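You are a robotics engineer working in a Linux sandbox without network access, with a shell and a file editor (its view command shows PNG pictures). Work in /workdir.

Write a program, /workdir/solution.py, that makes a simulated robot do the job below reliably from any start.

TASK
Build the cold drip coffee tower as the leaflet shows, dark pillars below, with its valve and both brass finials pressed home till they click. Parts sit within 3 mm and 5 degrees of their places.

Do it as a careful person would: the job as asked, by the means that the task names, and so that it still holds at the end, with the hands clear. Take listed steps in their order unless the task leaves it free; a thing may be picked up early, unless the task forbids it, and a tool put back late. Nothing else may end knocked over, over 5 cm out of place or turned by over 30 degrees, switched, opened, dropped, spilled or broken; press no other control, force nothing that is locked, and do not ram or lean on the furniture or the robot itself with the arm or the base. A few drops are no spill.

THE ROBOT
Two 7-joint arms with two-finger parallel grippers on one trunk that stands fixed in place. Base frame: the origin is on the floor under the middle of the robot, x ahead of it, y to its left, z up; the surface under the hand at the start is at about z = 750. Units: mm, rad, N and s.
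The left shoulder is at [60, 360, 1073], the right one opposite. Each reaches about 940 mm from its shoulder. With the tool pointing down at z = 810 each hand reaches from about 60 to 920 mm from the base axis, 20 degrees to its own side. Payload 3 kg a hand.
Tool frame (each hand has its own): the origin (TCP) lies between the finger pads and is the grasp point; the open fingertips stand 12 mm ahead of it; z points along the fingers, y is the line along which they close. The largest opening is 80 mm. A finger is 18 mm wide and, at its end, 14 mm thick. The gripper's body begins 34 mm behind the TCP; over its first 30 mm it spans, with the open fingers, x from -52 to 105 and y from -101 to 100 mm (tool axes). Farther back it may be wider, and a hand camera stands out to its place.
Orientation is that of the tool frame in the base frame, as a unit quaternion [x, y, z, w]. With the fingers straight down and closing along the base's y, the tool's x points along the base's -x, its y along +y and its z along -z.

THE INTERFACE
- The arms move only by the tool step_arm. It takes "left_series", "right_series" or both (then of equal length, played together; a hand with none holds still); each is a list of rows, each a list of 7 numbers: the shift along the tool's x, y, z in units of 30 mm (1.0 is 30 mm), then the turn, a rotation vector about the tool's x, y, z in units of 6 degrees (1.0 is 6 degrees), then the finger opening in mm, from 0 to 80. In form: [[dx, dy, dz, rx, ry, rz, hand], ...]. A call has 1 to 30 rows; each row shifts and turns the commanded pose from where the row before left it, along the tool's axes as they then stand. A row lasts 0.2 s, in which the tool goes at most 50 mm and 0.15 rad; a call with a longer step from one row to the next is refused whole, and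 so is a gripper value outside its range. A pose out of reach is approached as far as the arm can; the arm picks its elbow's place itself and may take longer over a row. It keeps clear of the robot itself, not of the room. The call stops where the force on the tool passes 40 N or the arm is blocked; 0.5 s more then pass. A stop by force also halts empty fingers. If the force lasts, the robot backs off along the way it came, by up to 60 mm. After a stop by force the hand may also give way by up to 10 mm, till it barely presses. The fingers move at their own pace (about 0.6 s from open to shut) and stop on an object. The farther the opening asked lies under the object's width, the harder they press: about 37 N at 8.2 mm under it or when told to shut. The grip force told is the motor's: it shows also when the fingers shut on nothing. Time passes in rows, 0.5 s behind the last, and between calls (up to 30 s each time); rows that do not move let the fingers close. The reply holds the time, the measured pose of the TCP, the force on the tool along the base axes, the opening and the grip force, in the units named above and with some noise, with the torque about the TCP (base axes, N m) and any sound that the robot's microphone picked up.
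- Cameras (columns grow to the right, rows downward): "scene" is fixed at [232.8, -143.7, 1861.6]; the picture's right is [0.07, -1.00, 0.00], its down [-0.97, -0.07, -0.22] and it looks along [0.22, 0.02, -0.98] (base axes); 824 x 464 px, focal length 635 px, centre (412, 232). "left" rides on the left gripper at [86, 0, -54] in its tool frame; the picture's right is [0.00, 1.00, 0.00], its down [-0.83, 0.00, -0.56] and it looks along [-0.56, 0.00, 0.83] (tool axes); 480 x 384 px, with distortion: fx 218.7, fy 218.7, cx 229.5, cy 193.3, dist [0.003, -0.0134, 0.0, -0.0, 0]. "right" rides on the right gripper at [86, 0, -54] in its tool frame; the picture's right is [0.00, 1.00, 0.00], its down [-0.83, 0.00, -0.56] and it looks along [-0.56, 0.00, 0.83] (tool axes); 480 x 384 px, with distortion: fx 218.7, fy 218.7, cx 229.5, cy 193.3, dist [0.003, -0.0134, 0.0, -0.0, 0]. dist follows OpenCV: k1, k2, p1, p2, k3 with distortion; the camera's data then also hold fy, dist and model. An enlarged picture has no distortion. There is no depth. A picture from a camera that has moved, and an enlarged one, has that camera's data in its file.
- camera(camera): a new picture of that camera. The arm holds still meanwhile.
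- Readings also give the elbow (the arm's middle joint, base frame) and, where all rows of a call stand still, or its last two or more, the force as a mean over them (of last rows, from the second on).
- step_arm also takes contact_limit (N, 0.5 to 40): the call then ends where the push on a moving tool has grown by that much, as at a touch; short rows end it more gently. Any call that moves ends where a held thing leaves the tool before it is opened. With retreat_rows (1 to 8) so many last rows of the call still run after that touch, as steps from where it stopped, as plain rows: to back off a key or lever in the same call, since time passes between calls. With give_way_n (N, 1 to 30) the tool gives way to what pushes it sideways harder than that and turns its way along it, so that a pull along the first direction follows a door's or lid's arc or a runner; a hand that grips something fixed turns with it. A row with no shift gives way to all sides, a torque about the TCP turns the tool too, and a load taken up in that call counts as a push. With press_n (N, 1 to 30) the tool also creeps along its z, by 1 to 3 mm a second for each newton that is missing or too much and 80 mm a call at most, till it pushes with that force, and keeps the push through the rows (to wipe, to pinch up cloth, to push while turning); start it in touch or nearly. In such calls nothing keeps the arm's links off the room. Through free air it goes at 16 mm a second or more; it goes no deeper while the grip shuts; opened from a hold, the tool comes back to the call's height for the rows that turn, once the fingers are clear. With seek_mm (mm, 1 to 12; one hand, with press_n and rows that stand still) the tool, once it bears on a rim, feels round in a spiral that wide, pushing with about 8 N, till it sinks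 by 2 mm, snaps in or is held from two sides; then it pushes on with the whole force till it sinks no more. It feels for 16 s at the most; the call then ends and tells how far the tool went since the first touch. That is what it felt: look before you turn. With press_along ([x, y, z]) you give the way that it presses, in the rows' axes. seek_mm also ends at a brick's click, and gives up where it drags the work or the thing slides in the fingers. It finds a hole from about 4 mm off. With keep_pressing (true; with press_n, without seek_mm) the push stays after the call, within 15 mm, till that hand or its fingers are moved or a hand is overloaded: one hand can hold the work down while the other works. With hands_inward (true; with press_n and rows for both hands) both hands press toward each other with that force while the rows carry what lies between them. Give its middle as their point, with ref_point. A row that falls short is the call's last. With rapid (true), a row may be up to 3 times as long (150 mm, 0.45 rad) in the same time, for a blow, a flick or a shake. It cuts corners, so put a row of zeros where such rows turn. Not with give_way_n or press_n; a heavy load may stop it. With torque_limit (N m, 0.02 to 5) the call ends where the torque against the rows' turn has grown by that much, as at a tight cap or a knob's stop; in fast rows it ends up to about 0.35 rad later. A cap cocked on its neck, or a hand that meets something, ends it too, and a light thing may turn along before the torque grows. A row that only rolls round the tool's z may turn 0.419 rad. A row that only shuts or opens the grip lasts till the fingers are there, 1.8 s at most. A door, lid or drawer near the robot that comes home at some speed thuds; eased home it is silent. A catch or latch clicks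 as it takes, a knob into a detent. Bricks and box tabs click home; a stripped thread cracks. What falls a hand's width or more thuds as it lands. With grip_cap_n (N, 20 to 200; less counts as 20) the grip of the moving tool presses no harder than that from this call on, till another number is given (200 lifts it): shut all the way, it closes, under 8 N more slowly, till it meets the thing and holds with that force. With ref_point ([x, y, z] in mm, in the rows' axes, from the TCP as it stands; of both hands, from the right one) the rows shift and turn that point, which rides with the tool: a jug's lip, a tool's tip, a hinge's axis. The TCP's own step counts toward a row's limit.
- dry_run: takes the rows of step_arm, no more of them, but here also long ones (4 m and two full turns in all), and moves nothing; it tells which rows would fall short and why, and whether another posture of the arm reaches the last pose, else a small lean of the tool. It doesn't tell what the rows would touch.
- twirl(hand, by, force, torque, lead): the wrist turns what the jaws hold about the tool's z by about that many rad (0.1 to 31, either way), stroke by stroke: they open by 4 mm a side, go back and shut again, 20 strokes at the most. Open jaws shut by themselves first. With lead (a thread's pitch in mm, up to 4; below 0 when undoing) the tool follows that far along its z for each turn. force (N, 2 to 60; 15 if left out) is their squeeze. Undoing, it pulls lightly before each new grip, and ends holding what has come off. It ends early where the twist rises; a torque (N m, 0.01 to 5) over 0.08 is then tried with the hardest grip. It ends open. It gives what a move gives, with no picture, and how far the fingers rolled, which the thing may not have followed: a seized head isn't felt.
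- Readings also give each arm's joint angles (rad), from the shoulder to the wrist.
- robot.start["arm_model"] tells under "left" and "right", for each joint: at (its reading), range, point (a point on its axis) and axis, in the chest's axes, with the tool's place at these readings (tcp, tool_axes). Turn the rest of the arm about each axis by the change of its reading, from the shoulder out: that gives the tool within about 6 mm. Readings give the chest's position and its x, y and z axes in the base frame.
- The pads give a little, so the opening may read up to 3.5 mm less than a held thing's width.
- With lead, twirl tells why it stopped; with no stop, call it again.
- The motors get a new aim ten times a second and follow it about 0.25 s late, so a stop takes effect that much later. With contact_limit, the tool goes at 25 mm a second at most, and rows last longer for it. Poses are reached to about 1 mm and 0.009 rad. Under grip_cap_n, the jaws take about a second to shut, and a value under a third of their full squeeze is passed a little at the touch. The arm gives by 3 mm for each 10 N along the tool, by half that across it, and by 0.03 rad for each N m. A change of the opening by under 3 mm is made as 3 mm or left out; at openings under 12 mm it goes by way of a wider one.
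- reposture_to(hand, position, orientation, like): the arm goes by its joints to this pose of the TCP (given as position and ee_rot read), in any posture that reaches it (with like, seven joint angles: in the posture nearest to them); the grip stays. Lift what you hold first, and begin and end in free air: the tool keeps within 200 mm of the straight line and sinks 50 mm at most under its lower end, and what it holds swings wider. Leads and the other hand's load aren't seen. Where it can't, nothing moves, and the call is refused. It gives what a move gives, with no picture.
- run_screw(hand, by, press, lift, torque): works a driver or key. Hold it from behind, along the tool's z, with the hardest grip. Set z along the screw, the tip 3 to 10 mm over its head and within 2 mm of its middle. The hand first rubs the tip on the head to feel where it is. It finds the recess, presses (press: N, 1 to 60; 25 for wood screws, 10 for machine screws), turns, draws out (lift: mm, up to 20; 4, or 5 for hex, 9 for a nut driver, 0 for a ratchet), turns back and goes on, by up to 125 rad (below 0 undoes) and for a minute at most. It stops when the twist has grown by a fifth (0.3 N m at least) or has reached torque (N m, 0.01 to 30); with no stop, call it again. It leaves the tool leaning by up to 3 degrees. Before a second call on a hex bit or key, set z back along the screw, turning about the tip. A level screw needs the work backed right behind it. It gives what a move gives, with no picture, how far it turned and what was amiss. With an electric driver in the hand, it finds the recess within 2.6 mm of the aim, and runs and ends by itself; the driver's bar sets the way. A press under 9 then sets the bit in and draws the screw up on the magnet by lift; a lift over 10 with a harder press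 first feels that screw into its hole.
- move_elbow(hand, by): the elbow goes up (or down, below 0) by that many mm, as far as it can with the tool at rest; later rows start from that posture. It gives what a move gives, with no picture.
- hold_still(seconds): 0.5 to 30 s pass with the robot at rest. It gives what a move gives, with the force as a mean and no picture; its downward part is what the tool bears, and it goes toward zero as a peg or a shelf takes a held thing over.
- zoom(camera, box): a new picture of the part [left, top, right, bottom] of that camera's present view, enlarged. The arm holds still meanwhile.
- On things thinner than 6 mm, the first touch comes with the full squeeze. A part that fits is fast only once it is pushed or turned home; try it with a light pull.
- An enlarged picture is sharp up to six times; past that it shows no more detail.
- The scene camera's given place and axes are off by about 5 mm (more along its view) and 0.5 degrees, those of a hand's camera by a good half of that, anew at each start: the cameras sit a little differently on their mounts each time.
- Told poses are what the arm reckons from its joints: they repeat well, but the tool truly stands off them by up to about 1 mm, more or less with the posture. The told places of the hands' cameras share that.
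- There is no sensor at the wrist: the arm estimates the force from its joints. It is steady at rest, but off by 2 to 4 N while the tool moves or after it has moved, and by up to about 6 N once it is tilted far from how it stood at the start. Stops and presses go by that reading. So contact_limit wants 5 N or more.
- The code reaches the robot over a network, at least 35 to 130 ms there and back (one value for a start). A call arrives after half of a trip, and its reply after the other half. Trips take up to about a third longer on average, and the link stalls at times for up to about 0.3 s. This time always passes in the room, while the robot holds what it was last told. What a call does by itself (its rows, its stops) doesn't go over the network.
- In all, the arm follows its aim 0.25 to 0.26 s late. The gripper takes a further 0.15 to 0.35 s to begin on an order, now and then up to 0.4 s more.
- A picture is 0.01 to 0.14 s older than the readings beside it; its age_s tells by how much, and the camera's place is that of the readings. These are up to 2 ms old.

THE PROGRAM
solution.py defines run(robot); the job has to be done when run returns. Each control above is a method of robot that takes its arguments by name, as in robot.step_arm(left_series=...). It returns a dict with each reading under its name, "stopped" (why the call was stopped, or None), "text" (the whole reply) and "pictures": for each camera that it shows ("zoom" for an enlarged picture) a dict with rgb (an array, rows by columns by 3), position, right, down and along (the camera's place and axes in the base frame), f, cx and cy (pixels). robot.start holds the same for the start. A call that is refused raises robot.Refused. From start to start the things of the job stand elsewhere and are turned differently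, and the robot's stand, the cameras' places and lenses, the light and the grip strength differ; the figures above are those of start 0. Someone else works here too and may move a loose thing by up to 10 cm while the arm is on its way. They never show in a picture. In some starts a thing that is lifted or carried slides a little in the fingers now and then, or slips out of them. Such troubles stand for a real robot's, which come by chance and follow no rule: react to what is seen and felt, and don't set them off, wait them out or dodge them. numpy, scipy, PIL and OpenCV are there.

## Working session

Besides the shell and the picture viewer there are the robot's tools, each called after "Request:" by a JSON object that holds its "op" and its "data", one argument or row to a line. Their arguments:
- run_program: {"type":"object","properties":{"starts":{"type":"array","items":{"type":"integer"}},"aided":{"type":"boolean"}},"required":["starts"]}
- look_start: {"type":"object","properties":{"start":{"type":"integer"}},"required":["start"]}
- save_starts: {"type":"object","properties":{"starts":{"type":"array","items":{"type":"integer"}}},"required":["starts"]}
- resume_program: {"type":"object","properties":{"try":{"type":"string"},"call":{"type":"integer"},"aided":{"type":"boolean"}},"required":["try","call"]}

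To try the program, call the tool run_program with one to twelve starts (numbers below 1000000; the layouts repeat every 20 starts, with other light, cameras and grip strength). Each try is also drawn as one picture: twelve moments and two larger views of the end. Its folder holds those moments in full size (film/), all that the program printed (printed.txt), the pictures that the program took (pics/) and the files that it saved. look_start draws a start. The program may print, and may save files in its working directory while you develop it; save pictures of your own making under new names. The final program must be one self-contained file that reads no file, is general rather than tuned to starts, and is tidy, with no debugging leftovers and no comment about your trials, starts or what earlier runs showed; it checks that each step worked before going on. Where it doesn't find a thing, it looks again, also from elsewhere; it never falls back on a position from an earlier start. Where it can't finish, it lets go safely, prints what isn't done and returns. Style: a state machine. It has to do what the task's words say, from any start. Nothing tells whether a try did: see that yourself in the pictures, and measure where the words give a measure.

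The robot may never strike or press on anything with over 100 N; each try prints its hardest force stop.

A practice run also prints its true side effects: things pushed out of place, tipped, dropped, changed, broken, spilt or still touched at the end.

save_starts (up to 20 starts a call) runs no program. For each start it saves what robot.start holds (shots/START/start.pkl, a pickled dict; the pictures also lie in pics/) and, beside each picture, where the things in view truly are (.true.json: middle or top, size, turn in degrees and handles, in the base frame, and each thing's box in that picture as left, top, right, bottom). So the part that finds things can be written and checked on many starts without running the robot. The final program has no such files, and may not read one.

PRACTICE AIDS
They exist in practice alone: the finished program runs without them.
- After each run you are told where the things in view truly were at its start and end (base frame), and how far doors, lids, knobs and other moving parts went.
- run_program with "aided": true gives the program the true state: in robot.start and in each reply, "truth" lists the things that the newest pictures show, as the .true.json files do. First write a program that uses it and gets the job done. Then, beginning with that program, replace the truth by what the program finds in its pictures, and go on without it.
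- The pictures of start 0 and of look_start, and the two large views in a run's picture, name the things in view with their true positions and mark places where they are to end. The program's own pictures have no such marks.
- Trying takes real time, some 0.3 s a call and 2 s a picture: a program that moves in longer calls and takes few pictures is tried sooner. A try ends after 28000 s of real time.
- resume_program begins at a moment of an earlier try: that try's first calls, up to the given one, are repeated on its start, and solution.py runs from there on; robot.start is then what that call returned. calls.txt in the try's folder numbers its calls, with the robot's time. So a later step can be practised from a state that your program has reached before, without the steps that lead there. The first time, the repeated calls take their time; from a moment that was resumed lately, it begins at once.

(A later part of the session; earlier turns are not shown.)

Request:
{"op": "run_program", "data": {
  "starts": [60,64,66,68,69,70,71,73,74,75,76,77]
}}

```text
start 60: the program ran to its end; ended at 805 s after 532 calls; force stops 0; side effects: none; picture: runs/034_start60/film.png
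truly, at the start (base frame, mm): drip tower foot middle [611.0, -44.0, 766.0], turned -96.0 degrees; tower deck middle [561.0, 345.0, 766.0], turned -91.0 degrees; tower deck middle [477.0, 346.0, 766.0], turned -91.0 degrees; long dark pillar middle [563.0, 228.0, 812.0], turned -91.0 degrees; long dark pillar middle [562.0, 165.0, 812.0], turned -91.0 degrees; short pale pillar middle [497.0, 230.0, 802.0], turned -91.0 degrees; short pale pillar middle [496.0, 166.0, 802.0], turned -91.0 degrees; white drip spreader middle [422.0, 171.0, 762.0], turned -91.0 degrees; glass carafe middle [539.0, -288.0, 786.0], turned -92.0 degrees; black drip catcher middle [435.0, -284.0, 762.0], turned -92.0 degrees; glass brew cylinder middle [535.0, -388.0, 782.0], turned -92.0 degrees; steel coffee filter middle [431.0, -384.0, 778.0], turned -92.0 degrees; glass water tank middle [531.0, -492.0, 785.0], turned -92.0 degrees; wooden tank cover middle [427.0, -488.0, 765.0], turned -92.0 degrees; brass finial middle [412.0, 397.0, 767.0], turned -91.0 degrees; brass finial middle [411.0, 335.0, 767.0], turned -91.0 degrees
truly, at the end (base frame, mm): drip tower foot middle [611.0, -44.0, 766.0], turned -96.0 degrees; tower deck middle [611.0, -44.0, 863.0], turned -96.0 degrees; tower deck middle [612.0, -45.0, 945.0], turned -96.0 degrees; long dark pillar middle [605.0, -106.0, 824.0], turned -91.0 degrees; long dark pillar middle [617.0, 17.0, 824.0], turned -120.0 degrees; short pale pillar middle [605.0, -107.0, 916.0], turned -88.0 degrees; short pale pillar middle [618.0, 17.0, 916.0], turned -124.0 degrees; white drip spreader middle [611.0, -45.0, 920.0], turned -75.0 degrees; glass carafe middle [611.0, -44.0, 798.0], turned -89.0 degrees; black drip catcher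 middle [611.0, -44.0, 831.0], turned -119.0 degrees; glass brew cylinder middle [612.0, -45.0, 882.0], turned -89.0 degrees; steel coffee filter middle [611.0, -45.0, 894.0], turned -82.0 degrees; glass water tank middle [612.0, -45.0, 967.0], turned -89.0 degrees; wooden tank cover middle [612.0, -45.0, 1002.0], turned -90.0 degrees; brass finial middle [605.0, -107.0, 963.0], turned -88.0 degrees; brass finial middle [618.0, 17.0, 963.0], turned -65.0 degrees
Step 9: the drip spreader is not where it was.
Step 9: a move was stopped (stopped in row 6 (left hand): the force on the tool changed by as much as was asked; the commanded pose now lies on the row's line, as far along as the tool got).
Step 9: a move was stopped (stopped in row 6 (left hand): the force on the tool changed by as much as was asked; the commanded pose now lies on the row's line, as far along as the tool got).
The tower is built.

start 64: the program ran to its end; ended at 719 s after 488 calls; force stops 0; side effects: none; picture: runs/034_start64/film.png
truly, at the start (base frame, mm): drip tower foot middle [500.0, -95.0, 766.0], turned -90.0 degrees; tower deck middle [453.0, 280.0, 766.0], turned -91.0 degrees; tower deck middle [369.0, 282.0, 766.0], turned -91.0 degrees; long dark pillar middle [455.0, 164.0, 812.0], turned -91.0 degrees; long dark pillar middle [453.0, 100.0, 812.0], turned -91.0 degrees; short pale pillar middle [389.0, 165.0, 802.0], turned -91.0 degrees; short pale pillar middle [387.0, 101.0, 802.0], turned -91.0 degrees; white drip spreader middle [313.0, 107.0, 762.0], turned -91.0 degrees; glass carafe middle [440.0, -251.0, 786.0], turned -90.0 degrees; black drip catcher middle [336.0, -251.0, 762.0], turned -90.0 degrees; glass brew cylinder middle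 [440.0, -351.0, 782.0], turned -90.0 degrees; steel coffee filter middle [336.0, -351.0, 778.0], turned -90.0 degrees; glass water tank middle [440.0, -455.0, 785.0], turned -90.0 degrees; wooden tank cover middle [336.0, -455.0, 765.0], turned -90.0 degrees; brass finial middle [304.0, 333.0, 767.0], turned -91.0 degrees; brass finial middle [303.0, 271.0, 767.0], turned -91.0 degrees
truly, at the end (base frame, mm): drip tower foot middle [500.0, -95.0, 766.0], turned -90.0 degrees; tower deck middle [500.0, -96.0, 863.0], turned -90.0 degrees; tower deck middle [500.0, -95.0, 945.0], turned -90.0 degrees; long dark pillar middle [500.0, -157.0, 824.0], turned -91.0 degrees; long dark pillar middle [500.0, -33.0, 824.0], turned -125.0 degrees; short pale pillar middle [500.0, -157.0, 916.0], turned -88.0 degrees; short pale pillar middle [500.0, -33.0, 916.0], turned -121.0 degrees; white drip spreader middle [501.0, -96.0, 920.0], turned -133.0 degrees; glass carafe middle [500.0, -95.0, 798.0], turned -93.0 degrees; black drip catcher middle [500.0, -95.0, 831.0], turned -120.0 degrees; glass brew cylinder middle [500.0, -96.0, 882.0], turned -87.0 degrees; steel coffee filter middle [500.0, -96.0, 894.0], turned -98.0 degrees; glass water tank middle [500.0, -96.0, 967.0], turned -90.0 degrees; wooden tank cover middle [500.0, -96.0, 1002.0], turned -90.0 degrees; brass finial middle [500.0, -157.0, 963.0], turned -91.0 degrees; brass finial middle [500.0, -33.0, 963.0], turned -46.0 degrees
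The tower is built.

start 66: the program ran to its end; ended at 762 s after 510 calls; force stops 0; side effects: none; picture: runs/034_start66/film.png
truly, at the start (base frame, mm): drip tower foot middle [602.0, -66.0, 766.0], turned -73.0 degrees; tower deck middle [554.0, 335.0, 766.0], turned -90.0 degrees; tower deck middle [470.0, 335.0, 766.0], turned -90.0 degrees; long dark pillar middle [559.0, 219.0, 812.0], turned -90.0 degrees; long dark pillar middle [559.0, 155.0, 812.0], turned -90.0 degrees; short pale pillar middle [493.0, 219.0, 802.0], turned -90.0 degrees; short pale pillar middle [493.0, 155.0, 802.0], turned -90.0 degrees; white drip spreader middle [419.0, 158.0, 762.0], turned -90.0 degrees; glass carafe middle [541.0, -266.0, 786.0], turned -92.0 degrees; black drip catcher middle [437.0, -263.0, 762.0], turned -92.0 degrees; glass brew cylinder middle [538.0, -366.0, 782.0], turned -92.0 degrees; steel coffee filter middle [434.0, -363.0, 778.0], turned -92.0 degrees; glass water tank middle [535.0, -470.0, 785.0], turned -92.0 degrees; wooden tank cover middle [431.0, -467.0, 765.0], turned -92.0 degrees; brass finial middle [404.0, 384.0, 767.0], turned -90.0 degrees; brass finial middle [404.0, 322.0, 767.0], turned -90.0 degrees
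truly, at the end (base frame, mm): drip tower foot middle [602.0, -66.0, 766.0], turned -73.0 degrees; tower deck middle [603.0, -66.0, 863.0], turned -73.0 degrees; tower deck middle [603.0, -66.0, 945.0], turned -73.0 degrees; long dark pillar middle [621.0, -125.0, 824.0], turned -93.0 degrees; long dark pillar middle [584.0, -7.0, 824.0], turned -116.0 degrees; short pale pillar middle [621.0, -125.0, 916.0], turned -90.0 degrees; short pale pillar middle [584.0, -6.0, 916.0], turned -120.0 degrees; white drip spreader middle [603.0, -66.0, 920.0], turned -132.0 degrees; glass carafe middle [602.0, -66.0, 798.0], turned -92.0 degrees; black drip catcher middle [602.0, -67.0, 831.0], turned -122.0 degrees; glass brew cylinder middle [603.0, -66.0, 882.0], turned -91.0 degrees; steel coffee filter middle [603.0, -66.0, 894.0], turned -91.0 degrees; glass water tank middle [603.0, -66.0, 967.0], turned -94.0 degrees; wooden tank cover middle [603.0, -65.0, 1002.0], turned -99.0 degrees; brass finial middle [621.0, -125.0, 963.0], turned -90.0 degrees; brass finial middle [584.0, -6.0, 963.0], turned -57.0 degrees
Step 17: a move was stopped (stopped in row 5 (right hand): the held thing left the tool; the commanded pose is now the measured one).
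Step 17: the tank cover slipped out of the fingers.
The tower is built.

start 68: the program ran to its end; ended at 766 s after 508 calls; force stops 0; side effects: none; picture: runs/034_start68/film.png
truly, at the start (base frame, mm): drip tower foot middle [506.0, -1.0, 766.0], turned -112.0 degrees; tower deck middle [463.0, 378.0, 766.0], turned -90.0 degrees; tower deck middle [379.0, 378.0, 766.0], turned -90.0 degrees; long dark pillar middle [467.0, 262.0, 812.0], turned -90.0 degrees; long dark pillar middle [467.0, 198.0, 812.0], turned -90.0 degrees; short pale pillar middle [401.0, 262.0, 802.0], turned -90.0 degrees; short pale pillar middle [401.0, 198.0, 802.0], turned -90.0 degrees; white drip spreader middle [327.0, 202.0, 762.0], turned -90.0 degrees; glass carafe middle [434.0, -239.0, 786.0], turned -92.0 degrees; black drip catcher middle [330.0, -236.0, 762.0], turned -92.0 degrees; glass brew cylinder middle [431.0, -339.0, 782.0], turned -92.0 degrees; steel coffee filter middle [327.0, -336.0, 778.0], turned -92.0 degrees; glass water tank middle [428.0, -443.0, 785.0], turned -92.0 degrees; wooden tank cover middle [324.0, -440.0, 765.0], turned -92.0 degrees; brass finial middle [313.0, 428.0, 767.0], turned -90.0 degrees; brass finial middle [313.0, 366.0, 767.0], turned -90.0 degrees
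truly, at the end (base frame, mm): drip tower foot middle [506.0, -1.0, 766.0], turned -112.0 degrees; tower deck middle [506.0, -1.0, 863.0], turned -112.0 degrees; tower deck middle [507.0, -1.0, 945.0], turned -112.0 degrees; long dark pillar middle [483.0, -59.0, 824.0], turned -90.0 degrees; long dark pillar middle [529.0, 56.0, 824.0], turned -57.0 degrees; short pale pillar middle [483.0, -59.0, 916.0], turned -89.0 degrees; short pale pillar middle [529.0, 56.0, 916.0], turned -123.0 degrees; white drip spreader middle [507.0, 0.0, 920.0], turned -132.0 degrees; glass carafe middle [506.0, -2.0, 798.0], turned -88.0 degrees; black drip catcher middle [506.0, -2.0, 831.0], turned -124.0 degrees; glass brew cylinder middle [506.0, -1.0, 882.0], turned -94.0 degrees; steel coffee filter middle [506.0, 0.0, 894.0], turned -92.0 degrees; glass water tank middle [507.0, -1.0, 967.0], turned -95.0 degrees; wooden tank cover middle [507.0, -1.0, 1002.0], turned -91.0 degrees; brass finial middle [483.0, -59.0, 963.0], turned -89.0 degrees; brass finial middle [529.0, 56.0, 963.0], turned -117.0 degrees
The tower is built.

start 69: the program ran to its end; ended at 762 s after 509 calls; force stops 0; side effects: none; picture: runs/034_start69/film.png
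truly, at the start (base frame, mm): drip tower foot middle [612.0, -51.0, 766.0], turned -81.0 degrees; tower deck middle [547.0, 313.0, 766.0], turned -87.0 degrees; tower deck middle [463.0, 309.0, 766.0], turned -87.0 degrees; long dark pillar middle [556.0, 197.0, 812.0], turned -87.0 degrees; long dark pillar middle [559.0, 133.0, 812.0], turned -87.0 degrees; short pale pillar middle [490.0, 194.0, 802.0], turned -87.0 degrees; short pale pillar middle [493.0, 130.0, 802.0], turned -87.0 degrees; white drip spreader middle [419.0, 131.0, 762.0], turned -87.0 degrees; glass carafe middle [537.0, -242.0, 786.0], turned -92.0 degrees; black drip catcher middle [433.0, -238.0, 762.0], turned -92.0 degrees; glass brew cylinder middle [534.0, -342.0, 782.0], turned -92.0 degrees; steel coffee filter middle [430.0, -338.0, 778.0], turned -92.0 degrees; glass water tank middle [530.0, -446.0, 785.0], turned -92.0 degrees; wooden tank cover middle [426.0, -442.0, 765.0], turned -92.0 degrees; brass finial middle [395.0, 356.0, 767.0], turned -87.0 degrees; brass finial middle [397.0, 294.0, 767.0], turned -87.0 degrees
truly, at the end (base frame, mm): drip tower foot middle [612.0, -51.0, 766.0], turned -81.0 degrees; tower deck middle [613.0, -52.0, 863.0], turned -81.0 degrees; tower deck middle [613.0, -51.0, 945.0], turned -81.0 degrees; long dark pillar middle [622.0, -113.0, 824.0], turned -88.0 degrees; long dark pillar middle [602.0, 10.0, 824.0], turned -58.0 degrees; short pale pillar middle [622.0, -113.0, 916.0], turned -91.0 degrees; short pale pillar middle [602.0, 10.0, 916.0], turned -60.0 degrees; white drip spreader middle [613.0, -51.0, 920.0], turned -135.0 degrees; glass carafe middle [612.0, -51.0, 798.0], turned -95.0 degrees; black drip catcher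 middle [612.0, -51.0, 831.0], turned -119.0 degrees; glass brew cylinder middle [613.0, -51.0, 882.0], turned -95.0 degrees; steel coffee filter middle [613.0, -50.0, 894.0], turned -89.0 degrees; glass water tank middle [614.0, -51.0, 967.0], turned -92.0 degrees; wooden tank cover middle [614.0, -51.0, 1002.0], turned -92.0 degrees; brass finial middle [622.0, -113.0, 963.0], turned -87.0 degrees; brass finial middle [602.0, 10.0, 963.0], turned -72.0 degrees
The tower is built.

start 70: the program ran to its end; ended at 898 s after 573 calls; force stops 0; side effects: none; picture: runs/034_start70/film.png
truly, at the start (base frame, mm): drip tower foot middle [658.0, -1.0, 766.0], turned -95.0 degrees; tower deck middle [606.0, 368.0, 766.0], turned -91.0 degrees; tower deck middle [522.0, 369.0, 766.0], turned -91.0 degrees; long dark pillar middle [608.0, 252.0, 812.0], turned -91.0 degrees; long dark pillar middle [607.0, 188.0, 812.0], turned -91.0 degrees; short pale pillar middle [542.0, 253.0, 802.0], turned -91.0 degrees; short pale pillar middle [541.0, 189.0, 802.0], turned -91.0 degrees; white drip spreader middle [467.0, 194.0, 762.0], turned -91.0 degrees; glass carafe middle [575.0, -241.0, 786.0], turned -88.0 degrees; black drip catcher middle [471.0, -246.0, 762.0], turned -88.0 degrees; glass brew cylinder middle [579.0, -341.0, 782.0], turned -88.0 degrees; steel coffee filter middle [475.0, -346.0, 778.0], turned -88.0 degrees; glass water tank middle [583.0, -445.0, 785.0], turned -88.0 degrees; wooden tank cover middle [479.0, -450.0, 765.0], turned -88.0 degrees; brass finial middle [456.0, 420.0, 767.0], turned -91.0 degrees; brass finial middle [455.0, 358.0, 767.0], turned -91.0 degrees
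truly, at the end (base frame, mm): drip tower foot middle [658.0, -1.0, 766.0], turned -95.0 degrees; tower deck middle [658.0, -2.0, 863.0], turned -95.0 degrees; tower deck middle [658.0, -1.0, 945.0], turned -95.0 degrees; long dark pillar middle [652.0, -63.0, 824.0], turned -91.0 degrees; long dark pillar middle [664.0, 60.0, 824.0], turned -58.0 degrees; short pale pillar middle [652.0, -63.0, 916.0], turned -90.0 degrees; short pale pillar middle [664.0, 60.0, 916.0], turned -61.0 degrees; white drip spreader middle [659.0, -3.0, 920.0], turned -133.0 degrees; glass carafe middle [658.0, -2.0, 798.0], turned -90.0 degrees; black drip catcher middle [658.0, -2.0, 831.0], turned -50.0 degrees; glass brew cylinder middle [658.0, -2.0, 882.0], turned -84.0 degrees; steel coffee filter middle [658.0, -3.0, 894.0], turned -91.0 degrees; glass water tank middle [659.0, -1.0, 967.0], turned -84.0 degrees; wooden tank cover middle [659.0, 0.0, 1002.0], turned -83.0 degrees; brass finial middle [652.0, -63.0, 963.0], turned -96.0 degrees; brass finial middle [664.0, 60.0, 963.0], turned -59.0 degrees
Step 9: the drip spreader is not where it was.
Step 9: a move was stopped (stopped in row 6 (left hand): the force on the tool changed by as much as was asked; the commanded pose now lies on the row's line, as far along as the tool got).
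Step 9: a move was stopped (stopped in row 6 (left hand): the force on the tool changed by as much as was asked; the commanded pose now lies on the row's line, as far along as the tool got).
Step 15: a move was stopped (stopped in row 3 (right hand): the held thing left the tool; the commanded pose is now the measured one).
Step 15: the water tank slipped out of the fingers.
The tower is built.

start 71: the program ran to its end; ended at 708 s after 489 calls; force stops 0; side effects: none; picture: runs/034_start71/film.png
truly, at the start (base frame, mm): drip tower foot middle [506.0, 96.0, 766.0], turned -89.0 degrees; tower deck middle [463.0, 478.0, 766.0], turned -90.0 degrees; tower deck middle [379.0, 478.0, 766.0], turned -90.0 degrees; long dark pillar middle [467.0, 362.0, 812.0], turned -90.0 degrees; long dark pillar middle [467.0, 298.0, 812.0], turned -90.0 degrees; short pale pillar middle [401.0, 362.0, 802.0], turned -90.0 degrees; short pale pillar middle [401.0, 298.0, 802.0], turned -90.0 degrees; white drip spreader middle [327.0, 302.0, 762.0], turned -90.0 degrees; glass carafe middle [436.0, -85.0, 786.0], turned -90.0 degrees; black drip catcher middle [332.0, -85.0, 762.0], turned -90.0 degrees; glass brew cylinder middle [437.0, -185.0, 782.0], turned -90.0 degrees; steel coffee filter middle [333.0, -185.0, 778.0], turned -90.0 degrees; glass water tank middle [437.0, -289.0, 785.0], turned -90.0 degrees; wooden tank cover middle [333.0, -289.0, 765.0], turned -90.0 degrees; brass finial middle [313.0, 528.0, 767.0], turned -90.0 degrees; brass finial middle [313.0, 466.0, 767.0], turned -90.0 degrees
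truly, at the end (base frame, mm): drip tower foot middle [506.0, 96.0, 766.0], turned -89.0 degrees; tower deck middle [507.0, 95.0, 863.0], turned -89.0 degrees; tower deck middle [507.0, 96.0, 945.0], turned -89.0 degrees; long dark pillar middle [507.0, 34.0, 824.0], turned -90.0 degrees; long dark pillar middle [506.0, 158.0, 824.0], turned -60.0 degrees; short pale pillar middle [507.0, 34.0, 916.0], turned -90.0 degrees; short pale pillar middle [506.0, 158.0, 916.0], turned -120.0 degrees; white drip spreader middle [507.0, 96.0, 920.0], turned -137.0 degrees; glass carafe middle [506.0, 96.0, 798.0], turned -93.0 degrees; black drip catcher middle [506.0, 96.0, 831.0], turned -42.0 degrees; glass brew cylinder middle [506.0, 95.0, 882.0], turned -89.0 degrees; steel coffee filter middle [507.0, 95.0, 894.0], turned -93.0 degrees; glass water tank middle [506.0, 96.0, 967.0], turned -90.0 degrees; wooden tank cover middle [506.0, 96.0, 1002.0], turned -90.0 degrees; brass finial middle [507.0, 34.0, 963.0], turned -90.0 degrees; brass finial middle [506.0, 158.0, 963.0], turned -119.0 degrees
The tower is built.

start 73: the program ran to its end; ended at 796 s after 514 calls; force stops 0; side effects: none; picture: runs/034_start73/film.png
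truly, at the start (base frame, mm): drip tower foot middle [550.0, 5.0, 766.0], turned -90.0 degrees; tower deck middle [506.0, 341.0, 766.0], turned -94.0 degrees; tower deck middle [422.0, 346.0, 766.0], turned -94.0 degrees; long dark pillar middle [502.0, 225.0, 812.0], turned -94.0 degrees; long dark pillar middle [499.0, 161.0, 812.0], turned -94.0 degrees; short pale pillar middle [437.0, 229.0, 802.0], turned -94.0 degrees; short pale pillar middle [433.0, 165.0, 802.0], turned -94.0 degrees; white drip spreader middle [359.0, 174.0, 762.0], turned -94.0 degrees; glass carafe middle [497.0, -200.0, 786.0], turned -90.0 degrees; black drip catcher middle [393.0, -200.0, 762.0], turned -90.0 degrees; glass brew cylinder middle [497.0, -300.0, 782.0], turned -90.0 degrees; steel coffee filter middle [393.0, -300.0, 778.0], turned -90.0 degrees; glass water tank middle [497.0, -404.0, 785.0], turned -90.0 degrees; wooden tank cover middle [393.0, -404.0, 765.0], turned -90.0 degrees; brass finial middle [359.0, 400.0, 767.0], turned -94.0 degrees; brass finial middle [355.0, 339.0, 767.0], turned -94.0 degrees
truly, at the end (base frame, mm): drip tower foot middle [550.0, 5.0, 766.0], turned -90.0 degrees; tower deck middle [550.0, 5.0, 863.0], turned -90.0 degrees; tower deck middle [550.0, 5.0, 945.0], turned -90.0 degrees; long dark pillar middle [550.0, -57.0, 824.0], turned -93.0 degrees; long dark pillar middle [550.0, 67.0, 824.0], turned -134.0 degrees; short pale pillar middle [550.0, -58.0, 916.0], turned -93.0 degrees; short pale pillar middle [550.0, 67.0, 916.0], turned -114.0 degrees; white drip spreader middle [550.0, 5.0, 920.0], turned -138.0 degrees; glass carafe middle [549.0, 5.0, 798.0], turned -90.0 degrees; black drip catcher middle [550.0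, 6.0, 831.0], turned -120.0 degrees; glass brew cylinder middle [551.0, 5.0, 882.0], turned -90.0 degrees; steel coffee filter middle [550.0, 5.0, 894.0], turned -86.0 degrees; glass water tank middle [550.0, 5.0, 967.0], turned -90.0 degrees; wooden tank cover middle [551.0, 5.0, 1002.0], turned -87.0 degrees; brass finial middle [550.0, -58.0, 963.0], turned -100.0 degrees; brass finial middle [550.0, 67.0, 963.0], turned -127.0 degrees
The tower is built.

start 74: the program ran to its end; ended at 747 s after 489 calls; force stops 0; side effects: none; picture: runs/034_start74/film.png
truly, at the start (base frame, mm): drip tower foot middle [645.0, 4.0, 766.0], turned -93.0 degrees; tower deck middle [596.0, 351.0, 766.0], turned -86.0 degrees; tower deck middle [512.0, 346.0, 766.0], turned -86.0 degrees; long dark pillar middle [608.0, 236.0, 812.0], turned -86.0 degrees; long dark pillar middle [612.0, 172.0, 812.0], turned -86.0 degrees; short pale pillar middle [542.0, 231.0, 802.0], turned -86.0 degrees; short pale pillar middle [546.0, 167.0, 802.0], turned -86.0 degrees; white drip spreader middle [472.0, 167.0, 762.0], turned -86.0 degrees; glass carafe middle [585.0, -200.0, 786.0], turned -91.0 degrees; black drip catcher middle [481.0, -197.0, 762.0], turned -91.0 degrees; glass brew cylinder middle [583.0, -300.0, 782.0], turned -91.0 degrees; steel coffee filter middle [479.0, -297.0, 778.0], turned -91.0 degrees; glass water tank middle [580.0, -404.0, 785.0], turned -91.0 degrees; wooden tank cover middle [476.0, -401.0, 765.0], turned -91.0 degrees; brass finial middle [443.0, 391.0, 767.0], turned -86.0 degrees; brass finial middle [447.0, 329.0, 767.0], turned -86.0 degrees
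truly, at the end (base frame, mm): drip tower foot middle [645.0, 4.0, 766.0], turned -93.0 degrees; tower deck middle [645.0, 4.0, 863.0], turned -94.0 degrees; tower deck middle [646.0, 4.0, 945.0], turned -93.0 degrees; long dark pillar middle [642.0, -58.0, 824.0], turned -87.0 degrees; long dark pillar middle [649.0, 66.0, 824.0], turned -53.0 degrees; short pale pillar middle [642.0, -59.0, 916.0], turned -84.0 degrees; short pale pillar middle [649.0, 66.0, 916.0], turned -56.0 degrees; white drip spreader middle [646.0, 4.0, 920.0], turned -134.0 degrees; glass carafe middle [645.0, 4.0, 798.0], turned -95.0 degrees; black drip catcher middle [645.0, 5.0, 831.0], turned -122.0 degrees; glass brew cylinder middle [646.0, 4.0, 882.0], turned -95.0 degrees; steel coffee filter middle [645.0, 4.0, 894.0], turned -91.0 degrees; glass water tank middle [647.0, 4.0, 967.0], turned -94.0 degrees; wooden tank cover middle [647.0, 4.0, 1002.0], turned -88.0 degrees; brass finial middle [642.0, -59.0, 963.0], turned -90.0 degrees; brass finial middle [649.0, 66.0, 963.0], turned -73.0 degrees
The tower is built.

start 75: the program ran to its end; ended at 728 s after 459 calls; force stops 0; side effects: none; picture: runs/034_start75/film.png
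truly, at the start (base frame, mm): drip tower foot middle [500.0, 55.0, 766.0], turned -90.0 degrees; tower deck middle [445.0, 440.0, 766.0], turned -88.0 degrees; tower deck middle [361.0, 437.0, 766.0], turned -88.0 degrees; long dark pillar middle [453.0, 324.0, 812.0], turned -88.0 degrees; long dark pillar middle [455.0, 260.0, 812.0], turned -88.0 degrees; short pale pillar middle [387.0, 322.0, 802.0], turned -88.0 degrees; short pale pillar middle [389.0, 258.0, 802.0], turned -88.0 degrees; white drip spreader middle [314.0, 259.0, 762.0], turned -88.0 degrees; glass carafe middle [435.0, -125.0, 786.0], turned -90.0 degrees; black drip catcher middle [331.0, -126.0, 762.0], turned -90.0 degrees; glass brew cylinder middle [436.0, -225.0, 782.0], turned -90.0 degrees; steel coffee filter middle [332.0, -226.0, 778.0], turned -90.0 degrees; glass water tank middle [436.0, -329.0, 785.0], turned -90.0 degrees; wooden tank cover middle [332.0, -330.0, 765.0], turned -90.0 degrees; brass finial middle [295.0, 423.0, 767.0], turned -88.0 degrees; brass drip valve middle [313.0, 323.0, 797.0], turned -88.0 degrees
truly, at the end (base frame, mm): drip tower foot middle [500.0, 55.0, 766.0], turned -90.0 degrees; tower deck middle [500.0, 55.0, 863.0], turned -90.0 degrees; tower deck middle [500.0, 56.0, 945.0], turned -90.0 degrees; long dark pillar middle [500.0, -7.0, 824.0], turned -89.0 degrees; long dark pillar middle [500.0, 117.0, 824.0], turned -61.0 degrees; short pale pillar middle [500.0, -6.0, 916.0], turned -92.0 degrees; short pale pillar middle [500.0, 117.0, 916.0], turned -58.0 degrees; glass carafe middle [499.0, 55.0, 798.0], turned -93.0 degrees; wooden tank cover middle [332.0, -330.0, 765.0], turned -90.0 degrees; brass drip valve middle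 [313.0, 323.0, 797.0], turned -88.0 degrees; tall glass middle [590.0, 550.0, 825.0], turned -90.0 degrees; mug middle [570.0, 445.0, 797.0], turned 110.0 degrees; lid middle [735.0, 650.0, 981.0], turned -78.0 degrees; left tower tray middle [379.0, 367.0, 760.0], turned -88.0 degrees; pint glass middle [569.0, 661.0, 825.0], turned -90.0 degrees; cocoa biscuit middle [605.0, -459.0, 761.0], turned -90.0 degrees
The valve is out of reach.
Not done: valve, tank cover.

start 76: the program ran to its end; ended at 766 s after 514 calls; force stops 0; side effects: none; picture: runs/034_start76/film.png
truly, at the start (base frame, mm): drip tower foot middle [550.0, 5.0, 766.0], turned -90.0 degrees; tower deck middle [507.0, 413.0, 766.0], turned -92.0 degrees; tower deck middle [423.0, 416.0, 766.0], turned -92.0 degrees; long dark pillar middle [506.0, 297.0, 812.0], turned -92.0 degrees; long dark pillar middle [504.0, 233.0, 812.0], turned -92.0 degrees; short pale pillar middle [440.0, 299.0, 802.0], turned -92.0 degrees; short pale pillar middle [438.0, 235.0, 802.0], turned -92.0 degrees; white drip spreader middle [364.0, 242.0, 762.0], turned -92.0 degrees; glass carafe middle [489.0, -235.0, 786.0], turned -91.0 degrees; black drip catcher middle [385.0, -233.0, 762.0], turned -91.0 degrees; glass brew cylinder middle [487.0, -335.0, 782.0], turned -91.0 degrees; steel coffee filter middle [383.0, -333.0, 778.0], turned -91.0 degrees; glass water tank middle [485.0, -439.0, 785.0], turned -91.0 degrees; wooden tank cover middle [381.0, -437.0, 765.0], turned -91.0 degrees; brass finial middle [359.0, 469.0, 767.0], turned -92.0 degrees; brass finial middle [356.0, 407.0, 767.0], turned -92.0 degrees
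truly, at the end (base frame, mm): drip tower foot middle [550.0, 5.0, 766.0], turned -90.0 degrees; tower deck middle [551.0, 5.0, 863.0], turned -90.0 degrees; tower deck middle [550.0, 5.0, 945.0], turned -90.0 degrees; long dark pillar middle [550.0, -57.0, 824.0], turned -94.0 degrees; long dark pillar middle [550.0, 67.0, 824.0], turned -122.0 degrees; short pale pillar middle [550.0, -57.0, 916.0], turned -94.0 degrees; short pale pillar middle [550.0, 67.0, 916.0], turned -126.0 degrees; white drip spreader middle [550.0, 5.0, 920.0], turned -135.0 degrees; glass carafe middle [550.0, 5.0, 798.0], turned -88.0 degrees; black drip catcher middle [550.0, 6.0, 831.0], turned -118.0 degrees; glass brew cylinder middle [550.0, 5.0, 882.0], turned -88.0 degrees; steel coffee filter middle [551.0, 5.0, 894.0], turned -92.0 degrees; glass water tank middle [550.0, 5.0, 967.0], turned -94.0 degrees; wooden tank cover middle [550.0, 5.0, 1002.0], turned -88.0 degrees; brass finial middle [550.0, -57.0, 963.0], turned -95.0 degrees; brass finial middle [550.0, 67.0, 963.0], turned -64.0 degrees
The tower is built.

start 77: the program ran to its end; ended at 772 s after 491 calls; force stops 0; side effects: none; picture: runs/034_start77/film.png
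truly, at the start (base frame, mm): drip tower foot middle [508.0, 49.0, 766.0], turned -108.0 degrees; tower deck middle [463.0, 428.0, 766.0], turned -90.0 degrees; tower deck middle [379.0, 428.0, 766.0], turned -90.0 degrees; long dark pillar middle [467.0, 312.0, 812.0], turned -90.0 degrees; long dark pillar middle [467.0, 248.0, 812.0], turned -90.0 degrees; short pale pillar middle [401.0, 312.0, 802.0], turned -90.0 degrees; short pale pillar middle [401.0, 248.0, 802.0], turned -90.0 degrees; white drip spreader middle [327.0, 252.0, 762.0], turned -90.0 degrees; glass carafe middle [432.0, -142.0, 786.0], turned -91.0 degrees; black drip catcher middle [328.0, -139.0, 762.0], turned -91.0 degrees; glass brew cylinder middle [429.0, -242.0, 782.0], turned -91.0 degrees; steel coffee filter middle [325.0, -239.0, 778.0], turned -91.0 degrees; glass water tank middle [426.0, -346.0, 785.0], turned -91.0 degrees; wooden tank cover middle [322.0, -343.0, 765.0], turned -91.0 degrees; brass finial middle [313.0, 478.0, 767.0], turned -90.0 degrees; brass finial middle [313.0, 416.0, 767.0], turned -90.0 degrees
truly, at the end (base frame, mm): drip tower foot middle [508.0, 49.0, 766.0], turned -108.0 degrees; tower deck middle [508.0, 50.0, 863.0], turned -108.0 degrees; tower deck middle [507.0, 50.0, 945.0], turned -108.0 degrees; long dark pillar middle [489.0, -10.0, 824.0], turned -90.0 degrees; long dark pillar middle [527.0, 109.0, 824.0], turned -117.0 degrees; short pale pillar middle [489.0, -9.0, 916.0], turned -91.0 degrees; short pale pillar middle [527.0, 108.0, 916.0], turned -59.0 degrees; glass carafe middle [507.0, 49.0, 798.0], turned -92.0 degrees; black drip catcher middle [507.0, 49.0, 831.0], turned -118.0 degrees; glass brew cylinder middle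 [508.0, 50.0, 882.0], turned -88.0 degrees; steel coffee filter middle [508.0, 50.0, 894.0], turned -92.0 degrees; glass water tank middle [507.0, 51.0, 967.0], turned -92.0 degrees; wooden tank cover middle [507.0, 51.0, 1002.0], turned -92.0 degrees; brass finial middle [489.0, -9.0, 963.0], turned -91.0 degrees; brass finial middle [527.0, 108.0, 963.0], turned -60.0 degrees; brass drip valve middle [507.0, 51.0, 982.0], turned -90.0 degrees
The tower is built.
```

```bash
cd /workdir && python sm.py runs/034_* | cut -c1-220; echo; tail -25 runs/034_start75/log.txt | cut -c1-220
```

```text
runs/034_start60 snaps 3 | worst: hover 0.76(filter) both 0.42(spreader) low 0.82(carafe) held 0.78(cost) board 0.81(tank) check 0.80(cost) guide 0.85(filter)
     dark [132] rim [1.26 0.34] [ 0.99 -0.18 12.17] [-1. -1. -0.5] 
     deck [175] held 0.94 [0.14 1.76 0.05] [-0.22 0.26 -0.09] 53.40
     spreader [250] SETBACK the drip spreader is not where it was
     [285] cost 42.57 lean 10 yaw -15/0
     deck [374] held 0.97 [-0.63 1.15 6.07] [ 0.34 -0.05 0.3 ] 53.00
runs/034_start64 snaps 3 | worst: hover 0.75(filter) both 0.83(spreader) low 0.80(spreader) held 0.80(spreader) board 0.82(catcher) check 0.78(spreader) guide 0.82(filter)
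     [87] catcher right lean 10 yaw 30/-0
     [214] filter right lean 15 yaw -0/-0
     [348] cost 9.15 lean 20 yaw -45/-0
     [380] 9.97 [ lean 25 yaw 0/-0
     [463] cover right lean 10 yaw -0/0
runs/034_start66 snaps 3 | worst: hover 0.75(filter) both 0.77(filter) low 0.80(spreader) held 0.80(spreader) board 0.84(tank) check 0.80(filter) guide 0.83(filter)
     deck [172] held 0.96 [-1.21 0.87 5. ] [ 0.78 -0.1 -0.02] 53.30
     cover [471] TEXT heard: thud [[432.0, -467.9, 940.5]]
     cover [471] TEXT stopped in row 5 (right hand): the held thing left the tool; the commanded pose is now the measured one [[432.0, -46
     cover [473] SETBACK the tank cover slipped out of the fingers
runs/034_start68 snaps 3 | worst: hover 0.76(filter) both 0.77(filter) low 0.75(filter) held 0.80(spreader) board 0.83(catcher) check 0.81(spreader) guide 0.79(filter)
     [108] catcher right lean 10 yaw 30/-0
     deck [194] held 0.95 [1.75 0.7 2.83] [ 0.2 -0.17 -0.15] 53.60
     [235] filter right lean 15 yaw 0/-0
     [368] cost 10.03 lean 25 yaw 30/0
     [396] finial left lean 20 yaw 0/0
     [454] valve left lean 10 yaw 0/0
     [483] cover right lean 15 yaw 0/0
runs/034_start69 snaps 3 | worst: hover 0.78(filter) both 0.83(filter) low 0.81(spreader) held 0.82(spreader) board 0.81(tank) check 0.84(spreader) guide 0.83(filter)
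     deck [195] held 0.97 [-1.63 -0.03 -0.44] [0.06 0.18 1.17] 53.60
     spreader [270] touch [-1.1 0.68 -0.49]
runs/034_start70 snaps 3 | worst: hover 0.78(filter) both 0.44(spreader) low 0.81(cost) held 0.83(carafe) board 0.82(cylinder) check 0.78(cost) guide 0.82(filter)
     spreader [269] SETBACK the drip spreader is not where it was
     finial [432] check 0.95 [-1.64 -0.12 0.86] 0.23
     tank [477] TEXT stopped in row 3 (right hand): the held thing left the tool; the commanded pose is now the measured one [[584.3, -44
     tank [479] SETBACK the water tank slipped out of the fingers
runs/034_start71 snaps 3 | worst: hover 0.76(filter) both 0.76(finial) low 0.82(spreader) held 0.83(spreader) board 0.84(cylinder) check 0.81(spreader) guide 0.80(spreader)
     spreader [245] touch [-0.09 -0.16 1.82]
     [347] finial left lean 15 yaw 30/0
     [379] finial left lean 10 yaw 0/0
     [435] valve left lean 15 yaw -0/0
     [464] cover right lean 15 yaw -0/0
runs/034_start73 snaps 3 | worst: hover 0.72(filter) both 0.80(spreader) low 0.80(spreader) held 0.76(spreader) board 0.84(cylinder) check 0.75(spreader) guide 0.71(spreader)
     catcher [114] touch [-0.14 0.01 0.35]
     [370] finial left lean 10 yaw 30/-0
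     [400] finial left lean 10 yaw 0/-0
runs/034_start74 snaps 3 | worst: hover 0.76(filter) both 0.81(spreader) low 0.79(spreader) held 0.84(spreader) board 0.84(cylinder) check 0.79(spreader) guide 0.68(cover)
runs/034_start75 snaps 2 | worst: hover 0.77(filter) both 0.78(filter) low 0.82(carafe) held 0.80(carafe) board 0.83(tank) check 0.76(spreader) guide 0.85(spreader)
     [368] cost 10.24 lean 25 yaw 45/0
     [400] finial left lean 20 yaw 0/-0
runs/034_start76 snaps 3 | worst: hover 0.76(filter) both 0.82(filter) low 0.83(carafe) held 0.83(carafe) board 0.84(tank) check 0.80(spreader) guide 0.87(filter)
     [370] finial left lean 10 yaw -30/-0
     [400] finial left lean 10 yaw 0/0
     [456] valve left lean 10 yaw 0/0
runs/034_start77 snaps 3 | worst: hover 0.76(filter) both 0.84(filter) low 0.83(spreader) held 0.78(spreader) board 0.85(cylinder) check 0.79(spreader) guide 0.87(filter)
     deck [333] held 0.92 [-1.25 0.94 6.31] [0.34 0.19 0.09] 53.10
     [349] finial left lean 20 yaw -30/-0
     [381] finial left lean 15 yaw 0/0
     [435] valve left lean 10 yaw -0/-0
     [466] cover right lean 20 yaw -0/-0

[417]  rim [0. 0.] [-0.03 -0.08 10.02] [-0.4 -2.6  2.7] 
[418]  at 3 [-0.23  0.02  3.52] [-1.2 -1.   0.7] 
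[419]  at -3 [ 0.57 -0.38  0.32] [-0.5 -2.2  5.5] 
[421]  pressed 16 [-1.09  0.31  2.12] [-0.5 -0.6  2. ] False
[423]  pressed 22 [-0.79 -0.03  1.82] [-0.2  1.  -0.1] False
[424]    TEXT heard: snap [[503.2, -8.7, 971.0]]
[425]  pressed 30 [-0.89 -0.27  0.02] [ 0.8 -0.2 -3.3] True
[426]  centred [ 0.61 -0.01  0.92] [-0.7 -1.  -1.9]
[430] check 0.93 [ 0.38  0.4  -0.66] 0.22
[430] joints [0.58 0.56] [0.37 0.53]
[433] hover 0.93 [-0.79 -0.16  0.6 ] 0.93 0.13
[433] == water tank right 0.00 0.00 -0.00
[436] hover 0.95 [ 0.25  0.01 -0.88] 0.95 0.27
[438] both 0.93 [-0.03  0.25  0.11] 0.93 [-0.05  0.3   0.11] 0.38
[440] low 0.94 [ 0.23 -0.28 -0.23] err [-0.35  0.19 -0.3 ]
[441] width 61.90 62 [-0.3  0.8  0.1]
[444] held 0.95 [-0.03  0.33 -0.23] [-0.05  0.05 -0.  ] 61.90
[445] board 0.83 [ 0.    0.28 -0.17] -0.42
[449]  rim [0. 0.] [0.33 0.1  9.43] [ 0.5  0.7 -0.8] 
[450]  at 3 [0.43 0.2  2.83] [ 0.4 -0.6  0.3] 
[451]  at -3 [0.33 0.3  0.13] [0.8 0.9 4.6] 
[455] check 0.95 [ 0.1   0.67 -0.38] 0.29
[455] joints [0.16 0.37] [0.92 0.53]
[458] hover 0.97 [10.47  2.75 -4.66] 0.70 11.67
[458] joints [0.27 0.37] [0.44 0.58]
```

```bash
cd /workdir && for s in 60 70; do echo == $s; grep -n -B6 -A32 'spreader is not where' runs/034_start$s/log.txt | cut -c1-200; done
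```

```text
== 60
135-[242]  near pale pillar 0.96 [0.03 1.51 0.13] 0.96 0.05
136-[243]  near valve 0.85 [ 0.17  1.58 -0.16] 0.85 0.05
137-[244] hover 0.76 [-0.15  1.23  0.17] 0.76 0.03
138-[244] == drip spreader left 45.00 0.00 -0.00
139-[247] hover 0.82 [-0.    0.08  0.35] 0.82 0.07
140-[249] both 0.42 [ 0.    0.01 -0.01] 0.42 [ 0.07  0.1  -0.1 ] 0.34
141:[250] SETBACK the drip spreader is not where it was
142-[260]   found drip spreader 0.90 [451.19 182.51 754.  ]
143-[260] joints [0.46 0.41] [0.21 0.41]
144-[262]  near pale pillar 0.94 [-0.03  0.97 -0.14] 0.94 0.09
145-[263]  near pale pillar 0.96 [ 0.08 -0.6   0.02] 0.96 0.11
146-[264]  near valve 0.92 [ 0.05 -0.72 -0.12] 0.92 0.06
147-[265] hover 0.77 [-0.72  0.71  0.04] 0.77 0.02
148-[265] == drip spreader left -15.00 0.00 0.00 cost 40.83 [612.14 -43.32 932.46]
149-[268] hover 0.86 [0.15 0.34 0.27] 0.86 0.05
150-[269] SETBACK a move was stopped (stopped in row 6 (left hand): the force on the tool changed by as much as was asked; the commanded pose now lies on the row's line, as far along as the tool got)
151-[270] joints [0.31 0.14] [0.23 0.42]
152-[272]  near pale pillar 0.95 [-0.03  0.08  0.03] 0.95 0.09
153-[273]  near pale pillar 0.96 [-0.1   0.07 -0.25] 0.96 0.14
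154-[274]  near valve 0.92 [-0.09  0.2   0.03] 0.92 0.07
155-[275] hover 0.77 [-0.18 -0.11 -0.4 ] 0.77 0.06
156-[275] == drip spreader left 0.00 0.00 0.00 cost 42.30 [612.14 -43.32 932.46]
157-[278] hover 0.84 [0.07 0.09 0.4 ] 0.84 0.10
158-[279] SETBACK a move was stopped (stopped in row 6 (left hand): the force on the tool changed by as much as was asked; the commanded pose now lies on the row's line, as far along as the tool got)
159-[280] joints [0.28 0.16] [0.23 0.42]
160-[282]  near pale pillar 0.95 [0.24 0.03 0.04] 0.95 0.08
161-[283]  near pale pillar 0.96 [0.14 0.02 0.2 ] 0.96 0.08
162-[284]  near valve 0.93 [0.1  0.03 0.21] 0.93 0.13
163-[285] hover 0.77 [ 0.03  0.02 -0.24] 0.77 0.11
164-[285] == drip spreader left -15.00 10.00 0.00 cost 42.57 [612.14 -43.32 933.84]
165-[288] hover 0.87 [-0.01  0.23  0.4 ] 0.87 0.13
166-[290] both 0.87 [-0.08  0.07  0.19] 0.87 [-0.13  0.09  0.22] 0.08
167-[292] low 0.83 [ 0.4  -0.1  -0.04] err [-0.14 -0.15  1.04]
168-[293] width 39.50 42 [ 0.3 -0.3  1. ]
169-[296] held 0.78 [-0.16  0.81  0.9 ] [ 0.13 -0.1  -0.02] 39.50
170-[297] board 0.96 [-0.99  0.28  0.47] -0.14
171-[298] guide 0.91 [-0.88  0.13  0.06] [-0.08 -0.66  0.06]
172-[302]  rim [0. 0.] [-0.13 -0.25  2.93] [-0.5  1.6  0.9] 
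173-[303]  at 2 [-0.23 -0.25  2.83] [-0.6  1.6  0.8] 
== 70
148-[261]  near pale pillar 0.94 [ 1.13 -1.97 -0.55] 0.94 0.09
149-[262]  near valve 0.88 [ 0.62 -1.94 -0.37] 0.88 0.10
150-[263] hover 0.80 [-1.12 -2.04 -0.98] 0.80 0.02
151-[263] == drip spreader left 45.00 0.00 0.00
152-[266] hover 0.85 [0.12 0.01 0.06] 0.85 0.06
153-[268] both 0.44 [ 0.01  0.01 -0.01] 0.44 [ 0.08  0.13 -0.14] 0.39
154:[269] SETBACK the drip spreader is not where it was
155-[279]   found drip spreader 0.88 [465.02 226.43 754.  ]
156-[279] joints [0.52 0.35] [0.21 0.41]
157-[281]  near pale pillar 0.95 [ 0.05  0.6  -0.25] 0.95 0.15
158-[282]  near valve 0.91 [ 0.17  0.26 -0.45] 0.91 0.18
159-[283] hover 0.80 [ 0.2  -2.78 -1.03] 0.80 0.02
160-[283] == drip spreader left -60.00 0.00 -0.00 cost 41.44 [658.61  -1.15 933.61]
161-[286] hover 0.87 [ 0.36  0.25 -0.07] 0.87 0.04
162-[287] SETBACK a move was stopped (stopped in row 6 (left hand): the force on the tool changed by as much as was asked; the commanded pose now lies on the row's line, as far along as the tool got)
163-[288] joints [0.33 0.18] [0.21 0.41]
164-[290]  near pale pillar 0.94 [-0.04 -0.03 -0.19] 0.94 0.14
165-[291]  near valve 0.90 [ 0.1   0.38 -0.3 ] 0.90 0.20
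166-[292] hover 0.79 [-0.35  0.03 -0.34] 0.79 0.05
167-[292] == drip spreader left 60.00 0.00 0.00 cost 41.45 [658.61  -1.15 933.61]
168-[295] hover 0.88 [ 0.36 -0.17  0.14] 0.88 0.08
169-[296] SETBACK a move was stopped (stopped in row 6 (left hand): the force on the tool changed by as much as was asked; the commanded pose now lies on the row's line, as far along as the tool got)
170-[297] joints [0.15 0.2 ] [0.21 0.41]
171-[299]  near pale pillar 0.95 [ 0.28  0.34 -0.2 ] 0.95 0.15
172-[300]  near pale pillar 0.97 [ 1.16 -1.08 -0.89] 0.97 0.15
173-[301]  near valve 0.89 [ 0.21  0.48 -0.31] 0.89 0.14
174-[302] hover 0.79 [-0.13  0.55 -0.15] 0.79 0.11
175-[302] == drip spreader left 45.00 0.00 0.00 cost 41.37 [658.61  -1.15 933.61]
176-[305] hover 0.85 [-0.03 -0.46  0.51] 0.85 0.15
177-[307] both 0.83 [ 0.06 -0.01 -0.05] 0.83 [ 0.02 -0.01 -0.03] 0.21
178-[309] low 0.81 [0.09 0.16 0.14] err [-0.82 -0.23  0.15]
179-[310] width 39.90 42 [-0.5 -1.1  1.2]
180-[313] held 0.85 [-0.34  0.01  0.01] [-0.07  0.01 -0.  ] 39.90
181-[314] board 0.93 [ 0.34  0.49 -1.91] 0.90
182-[315] guide 0.90 [-1.2   0.49 -0.01] [-0.01 -1.06 -0.01]
183-[319]  rim [0. 0.] [-0.11 -0.23  1.91] [ 0.8 -1.7 -0.1] 
184-[320]  at 2 [-0.11 -0.23  2.01] [ 0.6 -1.6  0.1] 
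185-[321]  at -3 [ 0.68 -0.68  0.01] [-0.4 -1.2  5.4] 
186-[325] check 0.78 [ 0.16 -0.33 -0.02] 0.54
```

```bash
cd /workdir && cat mont.py; ls runs/034_start75 | tail -30 | tr '\n' ' '; ls runs/034_start75/pics | tail -5; python mont.py v/a.png 3 1 1 runs/034_start75/o458.jpg runs/034_start60/o265.jpg runs/034_start60/o263.jpg runs/034_start70/o283.jpg runs/034_start70/o281.jpg runs/034_start70/o282.jpg
```

```text
import sys,cv2,numpy as np
# mont.py out cols scale rot files...
out,cols,sc,rot=sys.argv[1],int(sys.argv[2]),float(sys.argv[3]),int(sys.argv[4])
ims=[]
for f in sys.argv[5:]:
    im=cv2.imread(f)
    if rot: im=im[::-1,::-1]
    im=cv2.resize(im,None,fx=sc,fy=sc,interpolation=cv2.INTER_AREA if sc<1 else cv2.INTER_CUBIC)
    cv2.putText(im,f.split('/')[-1][:-4],(3,12),0,0.45,(0,0,255),1)
    ims.append(im)
h=max(i.shape[0] for i in ims);w=max(i.shape[1] for i in ims)
W=np.zeros((h*((len(ims)+cols-1)//cols),w*cols,3),np.uint8)
for k,im in enumerate(ims): W[k//cols*h:k//cols*h+im.shape[0],k%cols*w:k%cols*w+im.shape[1]]=im
cv2.imwrite(out,W)
o440.jpg o444.jpg o445.jpg o455.jpg o458.jpg pan011.jpg pan047.jpg pan058.jpg pan069.jpg pan080.jpg pics printed.txt solution.py st036.pkl st080.pkl st105.pkl st130.pkl st156.pkl st180.pkl st206.pkl st232.pkl st258.pkl st287.pkl st315.pkl st340.pkl st366.pkl st398.pkl st430.pkl st455.pkl st458.pkl 483_zoom.png
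493_zoom.json
493_zoom.png
496_zoom.json
496_zoom.png
```

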